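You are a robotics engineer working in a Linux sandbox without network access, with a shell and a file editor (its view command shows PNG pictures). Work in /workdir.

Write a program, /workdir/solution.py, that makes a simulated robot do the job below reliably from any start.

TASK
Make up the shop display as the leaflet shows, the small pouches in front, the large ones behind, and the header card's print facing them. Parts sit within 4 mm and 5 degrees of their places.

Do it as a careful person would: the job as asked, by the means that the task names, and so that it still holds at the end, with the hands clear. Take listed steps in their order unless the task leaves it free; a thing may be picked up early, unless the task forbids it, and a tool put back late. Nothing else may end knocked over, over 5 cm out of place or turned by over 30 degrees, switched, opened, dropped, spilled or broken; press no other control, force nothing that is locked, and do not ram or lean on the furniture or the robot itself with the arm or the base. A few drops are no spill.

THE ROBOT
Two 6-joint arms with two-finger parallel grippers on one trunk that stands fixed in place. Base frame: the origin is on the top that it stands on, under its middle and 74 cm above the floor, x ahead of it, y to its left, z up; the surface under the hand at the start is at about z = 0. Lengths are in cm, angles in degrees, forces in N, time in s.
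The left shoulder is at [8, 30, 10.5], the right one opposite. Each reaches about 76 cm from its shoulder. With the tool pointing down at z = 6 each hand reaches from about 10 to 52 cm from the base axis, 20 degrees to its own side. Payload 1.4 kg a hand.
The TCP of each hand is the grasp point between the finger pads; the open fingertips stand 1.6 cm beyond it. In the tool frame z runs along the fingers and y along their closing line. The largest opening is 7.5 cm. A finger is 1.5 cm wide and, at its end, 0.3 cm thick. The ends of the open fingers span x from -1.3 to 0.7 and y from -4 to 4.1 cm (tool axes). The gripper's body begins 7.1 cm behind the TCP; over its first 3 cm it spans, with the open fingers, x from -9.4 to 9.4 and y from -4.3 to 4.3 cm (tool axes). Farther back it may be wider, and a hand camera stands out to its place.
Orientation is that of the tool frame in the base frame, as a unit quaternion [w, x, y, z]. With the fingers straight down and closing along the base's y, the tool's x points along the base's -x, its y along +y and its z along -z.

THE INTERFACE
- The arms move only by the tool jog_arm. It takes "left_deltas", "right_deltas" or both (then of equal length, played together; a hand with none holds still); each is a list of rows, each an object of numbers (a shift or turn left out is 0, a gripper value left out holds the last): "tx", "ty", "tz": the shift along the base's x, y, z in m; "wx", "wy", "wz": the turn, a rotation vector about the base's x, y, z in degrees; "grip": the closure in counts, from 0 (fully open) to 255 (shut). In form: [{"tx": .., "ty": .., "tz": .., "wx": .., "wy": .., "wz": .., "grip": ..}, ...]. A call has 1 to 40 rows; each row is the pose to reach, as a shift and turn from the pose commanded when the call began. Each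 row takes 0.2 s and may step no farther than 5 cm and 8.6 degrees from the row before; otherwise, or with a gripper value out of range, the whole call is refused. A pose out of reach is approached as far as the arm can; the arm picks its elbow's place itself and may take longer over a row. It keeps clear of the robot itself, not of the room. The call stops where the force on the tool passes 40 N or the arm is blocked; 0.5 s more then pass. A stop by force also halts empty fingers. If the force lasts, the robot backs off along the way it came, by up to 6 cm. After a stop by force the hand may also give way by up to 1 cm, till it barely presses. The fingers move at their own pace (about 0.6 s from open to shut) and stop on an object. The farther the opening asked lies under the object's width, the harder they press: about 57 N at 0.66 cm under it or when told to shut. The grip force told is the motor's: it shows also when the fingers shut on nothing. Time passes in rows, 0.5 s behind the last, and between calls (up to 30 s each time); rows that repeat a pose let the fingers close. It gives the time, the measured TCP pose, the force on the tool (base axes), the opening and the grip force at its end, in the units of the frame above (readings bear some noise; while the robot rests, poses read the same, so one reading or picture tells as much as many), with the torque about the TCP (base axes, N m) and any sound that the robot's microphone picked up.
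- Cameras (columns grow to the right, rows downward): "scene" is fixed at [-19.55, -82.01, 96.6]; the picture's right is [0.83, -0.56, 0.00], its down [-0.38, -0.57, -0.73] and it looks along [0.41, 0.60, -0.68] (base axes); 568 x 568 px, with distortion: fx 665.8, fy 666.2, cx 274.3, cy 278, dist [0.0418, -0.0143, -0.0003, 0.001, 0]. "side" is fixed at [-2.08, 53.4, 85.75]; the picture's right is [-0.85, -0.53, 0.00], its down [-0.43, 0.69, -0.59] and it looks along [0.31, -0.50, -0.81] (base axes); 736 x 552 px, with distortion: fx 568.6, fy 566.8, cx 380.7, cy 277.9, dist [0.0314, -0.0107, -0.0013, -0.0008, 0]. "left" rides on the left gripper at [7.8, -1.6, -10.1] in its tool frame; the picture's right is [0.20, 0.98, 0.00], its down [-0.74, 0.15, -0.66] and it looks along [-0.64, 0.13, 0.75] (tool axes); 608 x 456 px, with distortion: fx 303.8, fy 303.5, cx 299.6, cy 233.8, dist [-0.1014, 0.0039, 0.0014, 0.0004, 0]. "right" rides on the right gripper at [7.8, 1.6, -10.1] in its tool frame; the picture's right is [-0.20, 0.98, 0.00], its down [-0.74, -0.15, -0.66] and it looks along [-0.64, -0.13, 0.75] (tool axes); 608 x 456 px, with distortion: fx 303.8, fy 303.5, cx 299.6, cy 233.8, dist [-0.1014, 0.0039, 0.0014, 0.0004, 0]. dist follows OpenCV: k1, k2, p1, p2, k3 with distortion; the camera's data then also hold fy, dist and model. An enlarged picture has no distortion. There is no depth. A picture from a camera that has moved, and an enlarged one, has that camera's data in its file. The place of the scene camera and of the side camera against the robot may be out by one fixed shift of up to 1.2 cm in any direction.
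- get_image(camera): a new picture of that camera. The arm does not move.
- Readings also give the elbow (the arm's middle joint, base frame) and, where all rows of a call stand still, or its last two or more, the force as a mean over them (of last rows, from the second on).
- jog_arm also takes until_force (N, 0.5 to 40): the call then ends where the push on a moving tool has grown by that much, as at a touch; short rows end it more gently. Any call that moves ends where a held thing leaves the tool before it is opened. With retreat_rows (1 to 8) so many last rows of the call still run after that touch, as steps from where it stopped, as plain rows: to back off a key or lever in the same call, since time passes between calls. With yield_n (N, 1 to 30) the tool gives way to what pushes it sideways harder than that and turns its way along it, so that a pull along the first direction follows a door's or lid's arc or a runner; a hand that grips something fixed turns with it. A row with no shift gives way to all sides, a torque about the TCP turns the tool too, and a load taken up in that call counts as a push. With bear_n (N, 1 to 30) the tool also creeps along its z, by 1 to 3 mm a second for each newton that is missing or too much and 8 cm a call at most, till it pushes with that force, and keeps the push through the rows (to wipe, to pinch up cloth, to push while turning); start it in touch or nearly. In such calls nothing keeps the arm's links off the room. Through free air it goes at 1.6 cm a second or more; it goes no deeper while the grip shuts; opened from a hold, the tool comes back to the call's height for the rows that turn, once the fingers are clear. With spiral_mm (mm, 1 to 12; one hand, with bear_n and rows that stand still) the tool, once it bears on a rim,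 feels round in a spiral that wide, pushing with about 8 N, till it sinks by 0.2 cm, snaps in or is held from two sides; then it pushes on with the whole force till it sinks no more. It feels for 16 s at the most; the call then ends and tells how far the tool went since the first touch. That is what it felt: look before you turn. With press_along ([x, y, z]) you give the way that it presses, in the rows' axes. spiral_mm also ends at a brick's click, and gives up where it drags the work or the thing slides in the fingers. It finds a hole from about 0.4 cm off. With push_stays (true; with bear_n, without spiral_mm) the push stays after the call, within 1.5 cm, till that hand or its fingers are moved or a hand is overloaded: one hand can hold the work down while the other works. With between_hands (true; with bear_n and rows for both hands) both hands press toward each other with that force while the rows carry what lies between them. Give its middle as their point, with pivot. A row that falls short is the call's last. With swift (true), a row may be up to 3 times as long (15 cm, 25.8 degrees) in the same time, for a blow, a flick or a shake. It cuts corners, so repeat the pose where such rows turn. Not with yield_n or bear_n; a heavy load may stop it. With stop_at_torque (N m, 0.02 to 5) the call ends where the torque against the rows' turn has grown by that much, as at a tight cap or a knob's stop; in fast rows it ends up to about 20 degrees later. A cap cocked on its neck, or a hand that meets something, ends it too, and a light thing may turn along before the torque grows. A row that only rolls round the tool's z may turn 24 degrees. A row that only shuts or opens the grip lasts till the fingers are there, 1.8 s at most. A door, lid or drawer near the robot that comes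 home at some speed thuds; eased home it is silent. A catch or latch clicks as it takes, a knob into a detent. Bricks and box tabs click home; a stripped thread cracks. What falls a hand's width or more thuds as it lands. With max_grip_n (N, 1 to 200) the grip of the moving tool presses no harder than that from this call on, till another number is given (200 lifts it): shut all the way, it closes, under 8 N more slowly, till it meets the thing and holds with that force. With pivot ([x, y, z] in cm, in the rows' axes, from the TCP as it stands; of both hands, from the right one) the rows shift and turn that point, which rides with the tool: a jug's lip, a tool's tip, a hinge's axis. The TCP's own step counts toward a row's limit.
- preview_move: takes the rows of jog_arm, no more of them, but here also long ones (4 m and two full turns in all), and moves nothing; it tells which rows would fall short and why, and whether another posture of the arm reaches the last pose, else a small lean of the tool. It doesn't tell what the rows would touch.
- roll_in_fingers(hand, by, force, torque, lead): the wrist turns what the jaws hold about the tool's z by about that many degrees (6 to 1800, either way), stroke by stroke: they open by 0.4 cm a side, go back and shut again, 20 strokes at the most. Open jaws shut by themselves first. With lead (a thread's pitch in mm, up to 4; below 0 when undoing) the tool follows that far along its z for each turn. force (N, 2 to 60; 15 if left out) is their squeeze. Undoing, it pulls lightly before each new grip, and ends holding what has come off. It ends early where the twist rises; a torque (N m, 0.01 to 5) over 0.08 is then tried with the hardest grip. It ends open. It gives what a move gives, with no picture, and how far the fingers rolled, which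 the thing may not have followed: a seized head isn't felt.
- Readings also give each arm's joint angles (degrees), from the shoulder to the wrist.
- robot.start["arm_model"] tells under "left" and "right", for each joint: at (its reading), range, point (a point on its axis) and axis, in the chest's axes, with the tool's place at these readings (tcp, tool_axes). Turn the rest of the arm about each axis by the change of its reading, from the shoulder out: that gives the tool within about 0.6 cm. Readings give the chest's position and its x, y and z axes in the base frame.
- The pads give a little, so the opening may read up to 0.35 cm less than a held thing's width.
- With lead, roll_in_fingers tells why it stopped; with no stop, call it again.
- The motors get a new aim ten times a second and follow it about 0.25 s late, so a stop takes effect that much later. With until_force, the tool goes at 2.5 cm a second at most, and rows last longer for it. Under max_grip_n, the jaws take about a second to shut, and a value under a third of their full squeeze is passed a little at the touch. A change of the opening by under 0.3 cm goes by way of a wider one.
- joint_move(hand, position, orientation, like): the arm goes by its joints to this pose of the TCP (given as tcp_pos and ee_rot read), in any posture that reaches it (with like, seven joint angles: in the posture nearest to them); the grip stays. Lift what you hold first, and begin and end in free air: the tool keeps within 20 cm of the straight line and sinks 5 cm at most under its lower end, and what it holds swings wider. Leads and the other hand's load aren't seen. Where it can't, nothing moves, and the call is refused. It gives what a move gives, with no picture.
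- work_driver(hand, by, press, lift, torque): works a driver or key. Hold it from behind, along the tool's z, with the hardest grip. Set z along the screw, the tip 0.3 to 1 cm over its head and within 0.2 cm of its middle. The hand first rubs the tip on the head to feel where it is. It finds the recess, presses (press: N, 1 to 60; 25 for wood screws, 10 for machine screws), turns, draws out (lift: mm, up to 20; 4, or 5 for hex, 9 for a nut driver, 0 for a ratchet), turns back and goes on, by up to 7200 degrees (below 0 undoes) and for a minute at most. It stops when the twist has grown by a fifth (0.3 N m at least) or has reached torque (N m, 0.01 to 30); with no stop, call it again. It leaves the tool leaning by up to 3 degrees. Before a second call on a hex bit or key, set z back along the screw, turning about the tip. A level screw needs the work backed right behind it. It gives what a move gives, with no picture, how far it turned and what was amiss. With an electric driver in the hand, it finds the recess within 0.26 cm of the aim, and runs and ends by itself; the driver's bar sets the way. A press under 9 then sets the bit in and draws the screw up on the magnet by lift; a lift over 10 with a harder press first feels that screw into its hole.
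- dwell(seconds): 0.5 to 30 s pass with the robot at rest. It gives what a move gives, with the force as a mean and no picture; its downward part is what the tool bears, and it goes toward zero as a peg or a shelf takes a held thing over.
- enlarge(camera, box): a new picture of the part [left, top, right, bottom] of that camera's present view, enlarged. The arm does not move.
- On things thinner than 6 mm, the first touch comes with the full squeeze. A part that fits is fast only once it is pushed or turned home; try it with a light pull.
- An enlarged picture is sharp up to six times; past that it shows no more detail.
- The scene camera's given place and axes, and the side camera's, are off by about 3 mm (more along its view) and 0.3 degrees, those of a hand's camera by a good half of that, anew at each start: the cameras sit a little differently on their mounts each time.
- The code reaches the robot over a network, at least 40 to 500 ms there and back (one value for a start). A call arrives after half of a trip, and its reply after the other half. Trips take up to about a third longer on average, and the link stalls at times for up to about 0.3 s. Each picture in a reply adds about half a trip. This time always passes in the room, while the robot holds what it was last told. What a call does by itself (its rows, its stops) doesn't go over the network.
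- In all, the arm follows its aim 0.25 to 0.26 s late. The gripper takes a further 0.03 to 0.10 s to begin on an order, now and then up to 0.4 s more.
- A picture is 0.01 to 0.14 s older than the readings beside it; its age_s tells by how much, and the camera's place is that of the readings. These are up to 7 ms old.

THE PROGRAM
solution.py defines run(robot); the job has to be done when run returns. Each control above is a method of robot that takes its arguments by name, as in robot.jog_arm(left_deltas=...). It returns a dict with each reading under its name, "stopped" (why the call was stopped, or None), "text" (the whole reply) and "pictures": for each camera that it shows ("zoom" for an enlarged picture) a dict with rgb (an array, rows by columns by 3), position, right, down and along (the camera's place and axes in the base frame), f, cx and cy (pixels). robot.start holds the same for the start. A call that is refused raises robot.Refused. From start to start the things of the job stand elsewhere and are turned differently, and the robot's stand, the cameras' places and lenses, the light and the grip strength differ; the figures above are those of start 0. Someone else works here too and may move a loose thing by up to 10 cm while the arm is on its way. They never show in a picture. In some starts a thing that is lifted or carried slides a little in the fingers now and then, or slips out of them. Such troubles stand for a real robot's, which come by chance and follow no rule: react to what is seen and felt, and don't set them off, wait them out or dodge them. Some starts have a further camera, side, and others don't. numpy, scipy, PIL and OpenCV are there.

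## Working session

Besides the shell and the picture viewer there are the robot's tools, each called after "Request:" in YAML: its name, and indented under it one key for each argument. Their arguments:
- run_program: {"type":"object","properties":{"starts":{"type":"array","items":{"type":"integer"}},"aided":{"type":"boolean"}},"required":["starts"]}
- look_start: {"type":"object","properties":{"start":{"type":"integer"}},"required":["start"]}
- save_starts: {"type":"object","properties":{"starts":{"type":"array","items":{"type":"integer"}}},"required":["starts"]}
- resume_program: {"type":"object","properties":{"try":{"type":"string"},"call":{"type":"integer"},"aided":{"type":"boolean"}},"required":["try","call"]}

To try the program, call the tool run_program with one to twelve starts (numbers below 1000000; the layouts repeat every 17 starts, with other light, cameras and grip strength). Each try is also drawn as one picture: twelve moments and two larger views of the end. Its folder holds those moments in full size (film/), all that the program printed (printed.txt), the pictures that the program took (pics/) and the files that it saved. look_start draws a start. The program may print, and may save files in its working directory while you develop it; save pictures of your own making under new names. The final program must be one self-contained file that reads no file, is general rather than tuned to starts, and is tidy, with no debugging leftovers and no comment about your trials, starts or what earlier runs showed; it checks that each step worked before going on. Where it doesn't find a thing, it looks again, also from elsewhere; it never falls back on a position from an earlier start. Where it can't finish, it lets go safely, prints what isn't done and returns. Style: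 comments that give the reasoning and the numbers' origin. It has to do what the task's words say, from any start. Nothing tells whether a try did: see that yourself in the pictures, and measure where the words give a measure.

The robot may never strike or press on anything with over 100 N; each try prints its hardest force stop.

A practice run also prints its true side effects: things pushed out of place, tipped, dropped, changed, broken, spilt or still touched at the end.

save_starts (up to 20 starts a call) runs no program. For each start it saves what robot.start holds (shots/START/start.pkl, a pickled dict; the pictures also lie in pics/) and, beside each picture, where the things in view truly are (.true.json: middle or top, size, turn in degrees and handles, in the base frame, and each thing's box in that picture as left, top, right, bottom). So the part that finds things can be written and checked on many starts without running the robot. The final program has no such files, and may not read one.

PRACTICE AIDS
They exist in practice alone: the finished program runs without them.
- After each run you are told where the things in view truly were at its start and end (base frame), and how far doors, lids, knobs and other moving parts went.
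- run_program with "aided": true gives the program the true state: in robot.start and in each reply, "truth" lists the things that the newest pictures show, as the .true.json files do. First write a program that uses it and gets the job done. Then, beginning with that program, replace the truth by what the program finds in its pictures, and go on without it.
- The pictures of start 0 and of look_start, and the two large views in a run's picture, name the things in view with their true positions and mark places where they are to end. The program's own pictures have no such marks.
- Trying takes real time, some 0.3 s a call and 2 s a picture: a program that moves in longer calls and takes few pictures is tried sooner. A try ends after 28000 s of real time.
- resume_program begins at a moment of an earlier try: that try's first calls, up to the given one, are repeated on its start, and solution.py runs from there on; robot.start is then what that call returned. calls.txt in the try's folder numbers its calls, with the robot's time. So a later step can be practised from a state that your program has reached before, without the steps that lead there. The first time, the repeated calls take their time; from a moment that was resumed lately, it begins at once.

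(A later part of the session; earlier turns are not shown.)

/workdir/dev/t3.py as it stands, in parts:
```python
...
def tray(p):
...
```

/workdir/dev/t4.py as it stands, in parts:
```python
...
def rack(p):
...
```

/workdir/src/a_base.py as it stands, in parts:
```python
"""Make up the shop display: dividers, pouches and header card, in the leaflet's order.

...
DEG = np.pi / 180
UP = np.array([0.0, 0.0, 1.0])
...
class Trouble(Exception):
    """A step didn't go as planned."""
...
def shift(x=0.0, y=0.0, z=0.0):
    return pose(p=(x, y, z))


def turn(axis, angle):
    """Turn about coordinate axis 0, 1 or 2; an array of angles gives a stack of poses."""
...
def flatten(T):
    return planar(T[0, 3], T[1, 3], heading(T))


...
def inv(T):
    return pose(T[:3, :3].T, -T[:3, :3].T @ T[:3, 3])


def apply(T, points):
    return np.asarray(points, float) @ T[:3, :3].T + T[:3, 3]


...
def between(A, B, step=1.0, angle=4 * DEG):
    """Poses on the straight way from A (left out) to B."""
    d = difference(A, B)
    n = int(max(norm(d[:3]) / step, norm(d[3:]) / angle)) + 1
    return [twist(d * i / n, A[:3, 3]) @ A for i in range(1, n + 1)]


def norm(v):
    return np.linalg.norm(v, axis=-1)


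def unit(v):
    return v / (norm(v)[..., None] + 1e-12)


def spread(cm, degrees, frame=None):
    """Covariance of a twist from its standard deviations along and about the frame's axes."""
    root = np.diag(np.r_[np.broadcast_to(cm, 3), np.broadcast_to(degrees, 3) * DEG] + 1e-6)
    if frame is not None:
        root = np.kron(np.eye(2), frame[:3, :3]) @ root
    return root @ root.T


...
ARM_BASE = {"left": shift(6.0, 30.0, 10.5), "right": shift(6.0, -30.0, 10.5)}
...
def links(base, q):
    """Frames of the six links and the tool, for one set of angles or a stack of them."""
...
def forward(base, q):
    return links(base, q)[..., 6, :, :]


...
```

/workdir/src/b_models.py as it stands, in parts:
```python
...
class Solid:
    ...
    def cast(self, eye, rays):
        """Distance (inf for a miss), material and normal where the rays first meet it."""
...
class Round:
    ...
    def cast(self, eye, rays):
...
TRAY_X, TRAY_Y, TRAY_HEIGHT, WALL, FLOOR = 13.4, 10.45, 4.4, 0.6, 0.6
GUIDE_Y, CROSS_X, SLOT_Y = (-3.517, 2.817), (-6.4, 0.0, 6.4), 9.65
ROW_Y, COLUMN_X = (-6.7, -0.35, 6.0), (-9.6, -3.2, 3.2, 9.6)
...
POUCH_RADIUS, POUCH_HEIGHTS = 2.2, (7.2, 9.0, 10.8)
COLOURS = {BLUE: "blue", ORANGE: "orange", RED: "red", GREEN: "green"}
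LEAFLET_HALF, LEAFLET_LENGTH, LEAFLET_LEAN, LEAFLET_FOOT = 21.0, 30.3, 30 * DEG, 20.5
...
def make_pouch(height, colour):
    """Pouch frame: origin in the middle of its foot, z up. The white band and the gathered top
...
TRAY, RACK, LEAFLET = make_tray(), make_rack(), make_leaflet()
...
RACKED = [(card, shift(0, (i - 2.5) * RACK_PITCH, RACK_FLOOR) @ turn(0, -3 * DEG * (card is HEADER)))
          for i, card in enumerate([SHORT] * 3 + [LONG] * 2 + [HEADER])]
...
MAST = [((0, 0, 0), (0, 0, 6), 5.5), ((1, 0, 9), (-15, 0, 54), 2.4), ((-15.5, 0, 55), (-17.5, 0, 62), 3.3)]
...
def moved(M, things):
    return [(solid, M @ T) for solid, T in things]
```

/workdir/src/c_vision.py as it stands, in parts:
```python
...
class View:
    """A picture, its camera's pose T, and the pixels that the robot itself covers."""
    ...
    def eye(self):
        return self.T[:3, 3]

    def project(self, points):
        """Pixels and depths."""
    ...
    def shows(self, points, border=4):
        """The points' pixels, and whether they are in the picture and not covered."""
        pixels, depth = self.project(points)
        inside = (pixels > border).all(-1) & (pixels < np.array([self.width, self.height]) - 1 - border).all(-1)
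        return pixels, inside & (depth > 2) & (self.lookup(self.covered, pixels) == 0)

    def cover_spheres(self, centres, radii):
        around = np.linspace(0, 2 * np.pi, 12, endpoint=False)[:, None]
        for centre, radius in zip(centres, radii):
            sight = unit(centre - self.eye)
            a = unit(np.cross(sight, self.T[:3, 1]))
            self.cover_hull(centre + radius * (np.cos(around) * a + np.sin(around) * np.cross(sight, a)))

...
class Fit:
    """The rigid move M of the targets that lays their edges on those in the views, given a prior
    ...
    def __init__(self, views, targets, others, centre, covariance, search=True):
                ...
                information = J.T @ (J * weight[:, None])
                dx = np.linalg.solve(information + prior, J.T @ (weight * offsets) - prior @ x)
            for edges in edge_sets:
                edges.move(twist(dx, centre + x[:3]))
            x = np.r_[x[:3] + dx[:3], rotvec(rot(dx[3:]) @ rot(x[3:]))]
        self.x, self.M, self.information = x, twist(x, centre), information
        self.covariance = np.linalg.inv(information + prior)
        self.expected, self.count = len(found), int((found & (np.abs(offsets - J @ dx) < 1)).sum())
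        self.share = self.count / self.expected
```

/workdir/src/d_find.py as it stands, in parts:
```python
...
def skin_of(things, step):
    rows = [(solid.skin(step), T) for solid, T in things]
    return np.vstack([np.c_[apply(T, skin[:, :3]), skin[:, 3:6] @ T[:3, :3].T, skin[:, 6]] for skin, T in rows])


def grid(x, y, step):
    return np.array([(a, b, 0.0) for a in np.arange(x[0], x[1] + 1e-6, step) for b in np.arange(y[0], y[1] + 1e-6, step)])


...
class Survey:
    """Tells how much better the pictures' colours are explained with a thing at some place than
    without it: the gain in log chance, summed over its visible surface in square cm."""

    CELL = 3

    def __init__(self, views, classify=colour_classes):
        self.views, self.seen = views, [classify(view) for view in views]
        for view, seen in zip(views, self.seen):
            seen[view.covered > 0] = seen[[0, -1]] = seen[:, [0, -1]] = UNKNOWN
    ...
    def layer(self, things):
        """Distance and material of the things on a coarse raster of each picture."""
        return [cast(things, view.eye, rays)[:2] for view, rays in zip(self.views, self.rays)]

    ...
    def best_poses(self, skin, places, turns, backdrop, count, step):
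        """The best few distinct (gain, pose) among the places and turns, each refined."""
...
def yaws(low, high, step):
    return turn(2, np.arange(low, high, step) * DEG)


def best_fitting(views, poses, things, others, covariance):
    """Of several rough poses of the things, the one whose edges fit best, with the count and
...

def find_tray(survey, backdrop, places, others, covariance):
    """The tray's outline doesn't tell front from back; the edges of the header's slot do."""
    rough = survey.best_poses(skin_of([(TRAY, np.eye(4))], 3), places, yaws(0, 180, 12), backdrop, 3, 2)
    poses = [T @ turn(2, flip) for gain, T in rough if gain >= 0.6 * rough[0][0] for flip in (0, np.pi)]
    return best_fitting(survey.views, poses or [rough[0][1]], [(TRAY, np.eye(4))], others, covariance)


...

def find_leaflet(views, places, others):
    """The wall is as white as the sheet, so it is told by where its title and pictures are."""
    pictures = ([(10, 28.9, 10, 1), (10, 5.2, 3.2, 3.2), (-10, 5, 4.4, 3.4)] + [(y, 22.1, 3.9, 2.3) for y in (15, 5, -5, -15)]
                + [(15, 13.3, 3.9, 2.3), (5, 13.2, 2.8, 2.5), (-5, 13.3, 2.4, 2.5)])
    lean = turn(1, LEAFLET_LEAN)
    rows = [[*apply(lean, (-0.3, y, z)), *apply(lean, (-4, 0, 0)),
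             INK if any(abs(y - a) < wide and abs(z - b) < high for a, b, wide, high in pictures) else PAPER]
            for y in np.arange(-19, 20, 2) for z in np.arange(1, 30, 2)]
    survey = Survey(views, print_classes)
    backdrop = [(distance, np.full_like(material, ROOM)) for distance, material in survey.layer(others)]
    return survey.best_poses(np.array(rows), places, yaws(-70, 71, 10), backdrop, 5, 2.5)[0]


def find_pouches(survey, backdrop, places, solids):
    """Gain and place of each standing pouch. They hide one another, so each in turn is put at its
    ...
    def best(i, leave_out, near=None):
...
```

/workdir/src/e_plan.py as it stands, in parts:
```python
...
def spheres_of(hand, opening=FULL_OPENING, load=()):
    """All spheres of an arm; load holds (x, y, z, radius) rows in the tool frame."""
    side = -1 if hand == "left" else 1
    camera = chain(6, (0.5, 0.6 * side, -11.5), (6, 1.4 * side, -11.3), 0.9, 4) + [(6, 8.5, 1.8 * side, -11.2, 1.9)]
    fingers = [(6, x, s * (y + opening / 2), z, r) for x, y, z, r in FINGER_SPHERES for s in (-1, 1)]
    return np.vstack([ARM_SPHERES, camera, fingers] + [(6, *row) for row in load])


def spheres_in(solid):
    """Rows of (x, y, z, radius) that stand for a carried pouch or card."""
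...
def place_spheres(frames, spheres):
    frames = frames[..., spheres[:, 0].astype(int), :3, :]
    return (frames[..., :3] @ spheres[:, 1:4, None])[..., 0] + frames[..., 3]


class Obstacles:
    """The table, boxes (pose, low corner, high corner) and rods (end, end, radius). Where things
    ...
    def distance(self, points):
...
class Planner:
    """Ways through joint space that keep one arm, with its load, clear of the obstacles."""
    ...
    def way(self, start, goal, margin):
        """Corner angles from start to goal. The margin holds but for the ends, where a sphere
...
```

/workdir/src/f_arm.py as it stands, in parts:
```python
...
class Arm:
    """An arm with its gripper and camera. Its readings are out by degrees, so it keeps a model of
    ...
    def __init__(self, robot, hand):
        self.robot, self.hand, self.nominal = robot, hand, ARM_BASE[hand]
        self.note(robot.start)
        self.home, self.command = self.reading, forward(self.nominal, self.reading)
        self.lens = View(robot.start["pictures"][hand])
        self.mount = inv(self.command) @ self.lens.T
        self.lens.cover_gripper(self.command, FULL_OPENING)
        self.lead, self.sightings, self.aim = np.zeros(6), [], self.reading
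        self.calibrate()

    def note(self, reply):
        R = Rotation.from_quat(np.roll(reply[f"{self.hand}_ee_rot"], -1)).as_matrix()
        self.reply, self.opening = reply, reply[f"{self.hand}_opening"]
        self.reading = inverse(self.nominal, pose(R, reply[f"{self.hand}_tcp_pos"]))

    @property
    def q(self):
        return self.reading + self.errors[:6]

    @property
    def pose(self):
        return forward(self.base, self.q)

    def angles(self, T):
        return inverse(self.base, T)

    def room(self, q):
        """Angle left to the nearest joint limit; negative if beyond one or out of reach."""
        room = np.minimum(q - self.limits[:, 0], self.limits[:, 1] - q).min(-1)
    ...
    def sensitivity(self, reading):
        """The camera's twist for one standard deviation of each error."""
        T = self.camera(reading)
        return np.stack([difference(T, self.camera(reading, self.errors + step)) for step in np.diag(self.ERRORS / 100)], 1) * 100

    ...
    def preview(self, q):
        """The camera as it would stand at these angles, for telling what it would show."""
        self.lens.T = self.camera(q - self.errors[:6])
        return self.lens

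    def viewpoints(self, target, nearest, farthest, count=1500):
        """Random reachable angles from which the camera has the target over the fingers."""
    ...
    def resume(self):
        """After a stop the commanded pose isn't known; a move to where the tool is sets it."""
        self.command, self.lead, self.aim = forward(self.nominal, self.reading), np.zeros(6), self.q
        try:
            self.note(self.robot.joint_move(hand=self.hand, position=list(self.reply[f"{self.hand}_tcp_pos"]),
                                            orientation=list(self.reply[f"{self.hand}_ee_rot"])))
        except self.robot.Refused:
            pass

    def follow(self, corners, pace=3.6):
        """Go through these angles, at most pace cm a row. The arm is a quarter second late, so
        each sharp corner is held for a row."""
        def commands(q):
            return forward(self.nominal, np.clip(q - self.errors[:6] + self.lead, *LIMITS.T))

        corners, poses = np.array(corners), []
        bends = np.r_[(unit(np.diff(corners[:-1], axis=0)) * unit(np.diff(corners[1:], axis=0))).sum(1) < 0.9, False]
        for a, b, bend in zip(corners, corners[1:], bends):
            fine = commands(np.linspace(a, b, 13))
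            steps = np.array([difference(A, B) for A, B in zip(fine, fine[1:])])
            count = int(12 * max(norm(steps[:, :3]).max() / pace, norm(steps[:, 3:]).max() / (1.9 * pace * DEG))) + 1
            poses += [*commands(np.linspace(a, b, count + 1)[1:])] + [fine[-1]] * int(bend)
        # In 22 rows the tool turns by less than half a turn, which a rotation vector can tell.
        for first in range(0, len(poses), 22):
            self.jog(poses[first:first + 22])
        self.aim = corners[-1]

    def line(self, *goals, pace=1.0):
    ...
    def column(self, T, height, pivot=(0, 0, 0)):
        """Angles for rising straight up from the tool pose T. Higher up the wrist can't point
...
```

```bash
cd /workdir && df -h . | tail -1 && head -20 runs/009_start0/calls.txt | cut -c1-150 && python - <<'E'
s=open('/workdir/src/f_arm.py').read()
s=s.replace('''        self.lead, self.sightings, self.aim = np.zeros(6), [], self.reading
''','''        self.lead, self.sightings, self.wanted = np.zeros(6), [], self.reading
''')
s=s.replace("self.command, self.lead, self.aim = forward(self.nominal, self.reading), np.zeros(6), self.q","self.command, self.lead, self.wanted = forward(self.nominal, self.reading), np.zeros(6), self.reading")
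s=s.replace('''    @property
    def pose(self):''','''    @property
    def aim(self):
        return self.wanted + self.errors[:6]

    @property
    def pose(self):''')
s=s.replace('''        # In 22 rows''','''        poses[:1] = between(self.command, poses[0], 4.8, 8.3 * DEG)
        # In 22 rows''')
s=s.replace("        self.aim = corners[-1]\n","        self.wanted = corners[-1] - self.errors[:6]\n")
open('/workdir/src/f_arm.py','w').write(s)
E
cat > src/g_bench.py <<'E'
# ------------------------------------------------------------------------- what is where

class Moved(Trouble):
    """Something isn't where it was last seen."""


class Thing:
    """A solid, placed in the frame of what carries it: tray, rack, an arm, or None for the table.
    goal is its place in the tray."""

    def __init__(self, name, solid, goal=None, carrier=None, local=None):
        self.name, self.solid, self.goal, self.carrier, self.local = name, solid, goal, carrier, local
        self.round = isinstance(solid, Round)

    @property
    def known(self):
        return self.local is not None and (not isinstance(self.carrier, Thing) or self.carrier.known)

    @property
    def pose(self):
        return self.local if self.carrier is None else self.carrier.pose @ self.local

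    def put(self, T, carrier=None):
        self.carrier, self.local = carrier, T if carrier is None else inv(carrier.pose) @ T

    def points(self, T=None):
        """A lattice over its bounding box."""
        lattice = list(itertools.product(*np.linspace(self.solid.low, self.solid.high, 3).T))
        return apply(self.pose if T is None else T, lattice)


def models(things):
    return [(thing.solid, thing.pose) for thing in things if thing.known]


def in_sight(view, points, others):
    """Which of the points the camera has in its picture, with none of the others before them."""
    return view.shows(points)[1] & (cast(others, view.eye, unit(points - view.eye))[0] > norm(points - view.eye) - 0.5)


# Fits that hold have shares of 0.6 to 0.95, those that miss under 0.45.
GOOD_SHARE = 0.52
RIM = np.array([(x, y, TRAY_HEIGHT) for x in np.linspace(-13, 13, 5) for y in np.linspace(-10, 10, 5) if abs(x) > 12 or abs(y) > 9])
TRAY_BOXES = [((-TRAY_X, -TRAY_Y, 0), (TRAY_X, TRAY_Y, FLOOR)), ((-TRAY_X, -TRAY_Y, 0), (TRAY_X, WALL - TRAY_Y, TRAY_HEIGHT)),
              ((-TRAY_X, SLOT_Y - 0.5, 0), (TRAY_X, TRAY_Y, TRAY_HEIGHT)),
              ((-TRAY_X, -TRAY_Y, 0), (WALL - TRAY_X, TRAY_Y, TRAY_HEIGHT)), ((TRAY_X - WALL, -TRAY_Y, 0), (TRAY_X, TRAY_Y, TRAY_HEIGHT))]
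# The leaflet stands with its foot near the back wall; the side wall is over 54 cm to its left.
WALL_BOXES = [((LEAFLET_FOOT + 1, -150, 0), (60, 150, 150)), ((-150, 54, 0), (60, 100, 150))]
TALLEST = {"pouch": 11.0, "card": 17.5}


class Bench:
    """The things and the arms: where they are, and the moves and looks that keep that known."""

    def __init__(self, robot):
        self.robot, self.arms = robot, [Arm(robot, hand) for hand in ARM_BASE]
        self.lenses = {name: View(picture) for name, picture in robot.start["pictures"].items() if name not in ARM_BASE}
        self.tray, self.rack, self.leaflet = Thing("tray", TRAY), Thing("rack", RACK), Thing("leaflet", LEAFLET)
        goals = [shift(x, ROW_Y[1], FLOOR) @ turn(2, np.pi / 2) for x in CROSS_X] + [shift(0, y, FLOOR) for y in (*GUIDE_Y, SLOT_Y)]
        names = [f"short divider {n}" for n in (1, 2, 3)] + [f"long divider {n}" for n in (1, 2)] + ["header card"]
        self.cards = [Thing(name, solid, goal, self.rack, T) for name, goal, (solid, T) in zip(names, goals, RACKED)]
        self.pouches = [Thing(f"{size} {word} pouch", make_pouch(height, colour), shift(x, y, FLOOR))
                        for size, height, y in zip(("small", "medium", "large"), POUCH_HEIGHTS, ROW_Y)
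                        for (colour, word), x in zip(COLOURS.items(), COLUMN_X)]
        self.things = [self.tray, self.rack, self.leaflet] + self.cards + self.pouches

    def other(self, arm):
        return self.arms[arm is self.arms[0]]

    def group(self, carrier):
        return [thing for thing in self.things if thing is carrier or thing.carrier is carrier]

    def but(self, things):
        return models(thing for thing in self.things if thing not in things)

    # Keeping clear

    def spheres(self, arm, opening=None):
        load = [(*apply(thing.local, row[:3]), row[3]) for thing in self.group(arm) for row in spheres_in(thing.solid)]
        return spheres_of(arm.hand, arm.opening if opening is None else opening, load)

    def body(self, arm, q=None):
        """Centres and radii of the arm's spheres."""
        spheres = self.spheres(arm)
        return place_spheres(links(arm.base, arm.q if q is None else q), spheres), spheres[:, 4]

    def obstacles(self, arm, leave_out=(), postures=None, floor=0.0):
        """All that the arm could meet; the other arm as it stands, or in the given postures."""
        other, boxes = self.other(arm), []
        rods = MAST + [(other.base[:3, 3] * (1, 1, 0), other.base[:3, 3], 5.0)]
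        for q in [other.q] if postures is None else postures:
            rods += [(centre, centre, radius + 0.5) for centre, radius in zip(*self.body(other, q)) if radius > 0.8]
        for thing in self.things:
            if not thing.known or thing in leave_out or thing.carrier is arm:
                continue
            if thing.round:
                rods.append((*apply(thing.pose, [UP, UP * (thing.solid.high[2] - POUCH_RADIUS)]), POUCH_RADIUS))
            elif thing is self.tray:
                boxes += [(thing.pose, *box) for box in TRAY_BOXES]
            elif thing is self.leaflet:
                boxes.append((thing.pose @ turn(1, LEAFLET_LEAN), (-0.8, -LEAFLET_HALF - 0.5, 0), (1, LEAFLET_HALF + 0.5, LEAFLET_LENGTH + 0.5)))
                boxes.append((thing.pose, (7, -LEAFLET_HALF, 0), (LEAFLET_FOOT, LEAFLET_HALF, 10)))
                boxes += [(thing.pose, *box) for box in WALL_BOXES]
            else:
                boxes.append((thing.pose, thing.solid.low, thing.solid.high))
        # Behind the arms' feet nothing is in any picture.
        boxes.append((np.eye(4), (-60, -150, 0), (-25, 150, 150)))
        return Obstacles(boxes, rods, floor)

    def floor(self):
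        """How high the hands must stay for the sake of things not found yet."""
        return max([TALLEST["pouch" if thing.round else "card"] for thing in self.cards + self.pouches if not thing.known] + [0])

    def planner(self, arm, floor=0.0, **choices):
        return Planner(arm, self.spheres(arm), self.obstacles(arm, floor=max(floor, self.floor()), **choices))

    def travel(self, arm, q, margin=2.0, floor=0.0):
        planner = self.planner(arm, floor)
        try:
            corners = planner.way(arm.q, q, margin)
        except Trouble:
            corners = planner.way(arm.q, q, margin * 0.55)
        arm.lead = np.zeros(6)
        arm.follow(corners)

    def park(self, arm, points, weights=1.0, postures=()):
        """Raise the arm to where it hides least of the points from the fixed cameras, and is clear
        of the other arm in these postures too."""
        side = np.sign(arm.nominal[1, 3])
        q = np.array([(side * swing, *rest, 0, 0) for swing in range(-30, 101, 13)
                      for rest in ((-35, 35, 20), (-55, 30, 30), (-45, 0, 45), (-15, 0, 30))]) * DEG
        clearance = self.planner(arm, TALLEST["card"], postures=[self.other(arm).q, *postures]).clearance(q)
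        centres, radii = self.body(arm, q)
        cost = 2 * np.maximum(5 - clearance, 0) + 0.01 * norm(q - arm.q)
        for lens in self.lenses.values():
            to_sphere, rays = centres[:, radii > 1] - lens.eye, unit(points - lens.eye)
            hidden = (norm(to_sphere)[..., None] ** 2 - (to_sphere @ rays.T) ** 2 < (radii[radii > 1, None] + 1.5) ** 2).any(1)
            cost += (hidden * weights).mean(1)
        self.travel(arm, q[cost.argmin()], 3.0)

    # Looking

    def cover(self, view, own=None):
        for arm in self.arms:
            spheres = spheres_of(arm.hand, arm.opening)
            spheres = spheres[spheres[:, 0] <= 2] if arm is own else spheres
            view.cover_spheres(place_spheres(links(arm.base, arm.q), spheres), spheres[:, 4] + (0.4 if arm.sightings else 1.2))
        for a, b, radius in MAST + [(arm.base[:3, 3] * (1, 1, 0), arm.base[:3, 3] + (1, 0, 6), 4.5) for arm in self.arms]:
            view.cover_spheres(np.linspace(a, b, 20), [radius] * 20)
        return view

    def look(self, arm):
        return self.cover(arm.look(), arm)

    def fixed_views(self, points=None):
        """New pictures of the fixed cameras; given points, enlargements from those that have them."""
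        views = []
        for name, lens in self.lenses.items():
            if points is None:
                picture = self.robot.get_image(camera=name)["pictures"][name]
            elif lens.shows(points)[1].mean() > 0.6:
                pixels = lens.project(points)[0]
                box = np.clip([pixels.min(0) - 8, pixels.max(0) + 8], 0, (lens.width, lens.height))
                picture = self.robot.enlarge(camera=name, box=box.ravel().astype(int).tolist())["pictures"]["zoom"]
            else:
                continue
            views.append(self.cover(View(picture, lens.T)))
            views[-1].lens = lens
        return views

    def register(self, view, covariance):
        """Put a picture's camera where the tray in it says that it is."""
        group = self.group(self.tray)
        fit = Fit([view], models(group), self.but(group), view.eye, covariance)
        if fit.good:
            view.T = inv(fit.M) @ view.T
        return fit

    def follow_up(self, views, thing, covariance):
        """Fit a thing that stands on the table, with all in it, near where it was last seen."""
        group, T = self.group(thing), flatten(thing.pose)
        fit = Fit(views, moved(T @ inv(thing.pose), models(group)), self.but(group), T[:3, 3], covariance)
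        if fit.good:
            thing.put(fit.M @ T)
        return fit

    def viewpoint(self, arm, points, leave_out, reach=(22, 36), merit=None, **choices):
        """Angles, in free air, from which the hand's camera sees the points best."""
        q = arm.viewpoints(points.mean(0), *reach)
        q = q[self.planner(arm, TALLEST["pouch"], **choices).clearance(q) > (3 if arm.sightings else 5)][:120]
        if not len(q):
            raise Trouble(f"the {arm.hand} hand has nowhere to look from")
        others, scores = self.but(leave_out), []
        for angles in q:
            view = arm.preview(angles)
            seen = in_sight(view, points, others)
            scores.append(seen.mean() ** 2 * (merit(angles, view) if merit else 1) / (1 + 0.05 * norm(angles - arm.q)))
        return q[np.argmax(scores)]
E
cat > src/h_survey.py <<'E'
# ----------------------------------------------------------------------- finding it all

TABLE_PLACES = {"tray": grid((12, 56), (-24, 42), 2), "rack": grid((10, 72), (-20, 66), 2),
                "leaflet": grid((36, 76), (-24, 50), 2.5), "pouch": grid((0, 68), (-52, 36), 1.2)}
WORK_AREA = grid((10, 60), (-40, 60), 5) + 3 * UP
# A pouch in clear view of one camera gains 60 to 125.
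SEEN_POUCH = 35


class Surveyor(Bench):
    """Finds the things in the fixed cameras' pictures, and with the hands' where those don't do."""

    def get_bearings(self):
        views = [self.cover(View(self.robot.start["pictures"][name])) for name in self.lenses]
        self.locate_leaflet(views)
        # A hand may start right beside things, so it first goes straight up.
        for arm in self.arms:
            arm.follow(arm.column(arm.pose, 26 - arm.pose[2, 3]), 2.0)
        views = self.overview()
        self.locate_leaflet(views)
        self.locate_tray(views)
        self.locate_rack(views)
        self.locate_pouches(views)
        for arm in self.arms:
            self.calibrate(arm)
        self.complete(views)

    def overview(self, points=WORK_AREA, before=()):
        """Fixed pictures with the arms out of the way, most of all of what was hidden before."""
        weights = 0.15 ** sum(view.shows(points)[1] for view in before)
        for arm in self.arms:
            self.park(arm, points, weights)
        return self.fixed_views()

    def locate_leaflet(self, views):
        _, T = find_leaflet(views, TABLE_PLACES["leaflet"], [])
        fitted, fit = best_fitting(views, [T], [(LEAFLET, np.eye(4))], [], spread((0.8, 0.8, 0.6), (0.4, 0.4, 1.5)))
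        self.leaflet.put(fitted if fit.good else T)

    def locate_tray(self, views):
        """The tray fixes the frame of all else: the cameras are put where it shows them to be."""
        group = self.group(self.tray)
        contents = [(TRAY, np.eye(4))] + [(thing.solid, thing.local) for thing in group[1:]]
        for _ in range(3):
            survey, others = Survey(views), self.but(group)
            T, _ = find_tray(survey, survey.layer(others), TABLE_PLACES["tray"], contents, others)
            zooms = self.fixed_views(self.tray.points(T)) or views
            T, fit = best_fitting(zooms, [T, T @ turn(2, np.pi)], contents, others, spread(0.7, (0.4, 0.4, 1.5)))
            if fit.good and fit.expected > 300:
                break
            views += self.overview(before=views)
        if not fit.good:
            raise Trouble("the tray can't be found")
        self.tray.put(T)
        for zoom in zooms:
            self.register(zoom, spread(1.0, 0.3))
            zoom.lens.T = zoom.T
        for view in views:
            view.T = view.lens.T

    def locate_rack(self, views):
        group, survey = self.group(self.rack), Survey(views)
        contents = [(RACK, np.eye(4))] + [(card.solid, card.local) for card in group[1:]]
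        others = self.but(group)
        T, fit = find_rack(survey, survey.layer(others), TABLE_PLACES["rack"], contents, others)
        self.rack.local = T if fit.good else None

    def locate_pouches(self, views):
        """Those outside the tray. One that shows too little is put down as not found."""
        loose, survey = [pouch for pouch in self.pouches if pouch.carrier is None], Survey(views)
        found = find_pouches(survey, survey.layer(self.but(loose)), TABLE_PLACES["pouch"], [pouch.solid for pouch in loose])
        for pouch, (gain, place) in zip(loose, found):
            pouch.local = shift(*place) if gain > SEEN_POUCH else None

    def complete(self, views):
        """Look with the hands for what is still missing, where the pictures so far showed least."""
        for _ in range(6):
            missing = [thing for thing in [self.rack] + self.pouches if not thing.known]
            if not missing:
                return
            arm = self.arms[missing[0].round]
            points = grid((10, 65), (-5, 45), 5) * (1, np.sign(arm.nominal[1, 3]), 1) + (0, 15, 3)
            counts = sum(in_sight(view, points, self.but(())) * 100 / norm(points - view.eye) for view in views)
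            points = points[self.obstacles(arm).distance(points) > -2.5]
            raise Trouble("todo")

    def calibrate(self, arm):
        """Learn the arm's errors from looks at the tray, each from where the model is least sure."""
        def news(q, view):
            J = arm.sensitivity(q - arm.errors[:6])
            return np.linalg.slogdet(np.eye(6) + np.linalg.solve(2 * arm.REST, J @ arm.doubt @ J.T))[1]

        arm.sightings = []
        arm.calibrate()
        for _ in range(12):
            q = self.viewpoint(arm, apply(self.tray.pose, RIM), [self.tray], merit=news)
            self.travel(arm, q, 3 if arm.sightings else 4.5, TALLEST["pouch"])
            view = self.look(arm)
            J = arm.sensitivity(arm.reading)
            self.register(view, 2.5 * J @ arm.doubt @ J.T + 4 * arm.REST)
            fit = self.register(view, 9 * arm.REST)
            if fit.good:
                arm.sightings.append((arm.reading, view.T, fit.information))
                arm.calibrate()
            if len(arm.sightings) == 6:
                return self.park(arm, WORK_AREA)
        raise Trouble(f"the {arm.hand} hand's camera doesn't find the tray")
E
python - <<'E'
s=open('/workdir/src/c_vision.py').read()
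s=s.replace('''        self.share = self.count / self.expected
''','''        self.share = self.count / self.expected

    @property
    def good(self):
        """Fits that hold have shares of 0.6 to 0.95, those that miss have under 0.45."""
        return self.share > 0.52 and self.count > 20
''')
open('/workdir/src/c_vision.py','w').write(s)
s=open('/workdir/src/g_bench.py').read()
s=s.replace('''# Fits that hold have shares of 0.6 to 0.95, those that miss under 0.45.
GOOD_SHARE = 0.52
''','')
open('/workdir/src/g_bench.py','w').write(s)
s=open('/workdir/src/d_find.py').read()
a=s.index('def find_tray'); b=s.index('def find_leaflet')
s=s[:a]+'''ROUGH = spread((1.2, 1.2, 1), (0.5, 0.5, 3))


def find_tray(survey, backdrop, places, contents, others):
    """The tray's outline doesn't tell front from back; the edges of its labels and slot do."""
    rough = survey.best_poses(skin_of(contents, 3), places, yaws(0, 180 if len(contents) == 1 else 360, 12), backdrop, 4, 2)
    poses = [T @ turn(2, flip) for gain, T in rough if gain >= min(0.5 * rough[0][0], rough[0][0]) for flip in (0, np.pi)]
    return best_fitting(survey.views, poses, contents, others, ROUGH)


def find_rack(survey, backdrop, places, contents, others):
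    rough = survey.best_poses(skin_of(contents, 4), places, yaws(0, 360, 12), backdrop, 3, 2)
    return best_fitting(survey.views, [T for _, T in rough], contents, others, ROUGH)


'''+s[b:]
open('/workdir/src/d_find.py','w').write(s)
E
```

```text
/dev/vda        252G  2.0G   80G   3% /
1 2.4 s jog_arm
2 4.8 s jog_arm
3 6.4 s jog_arm
4 11.0 s jog_arm
5 12.7 s jog_arm
6 17.4 s jog_arm
7 17.4 s get_image
8 17.6 s enlarge
9 17.7 s enlarge
10 17.8 s enlarge
11 17.9 s get_image
12 18.0 s enlarge
13 18.1 s enlarge
14 18.2 s enlarge
```

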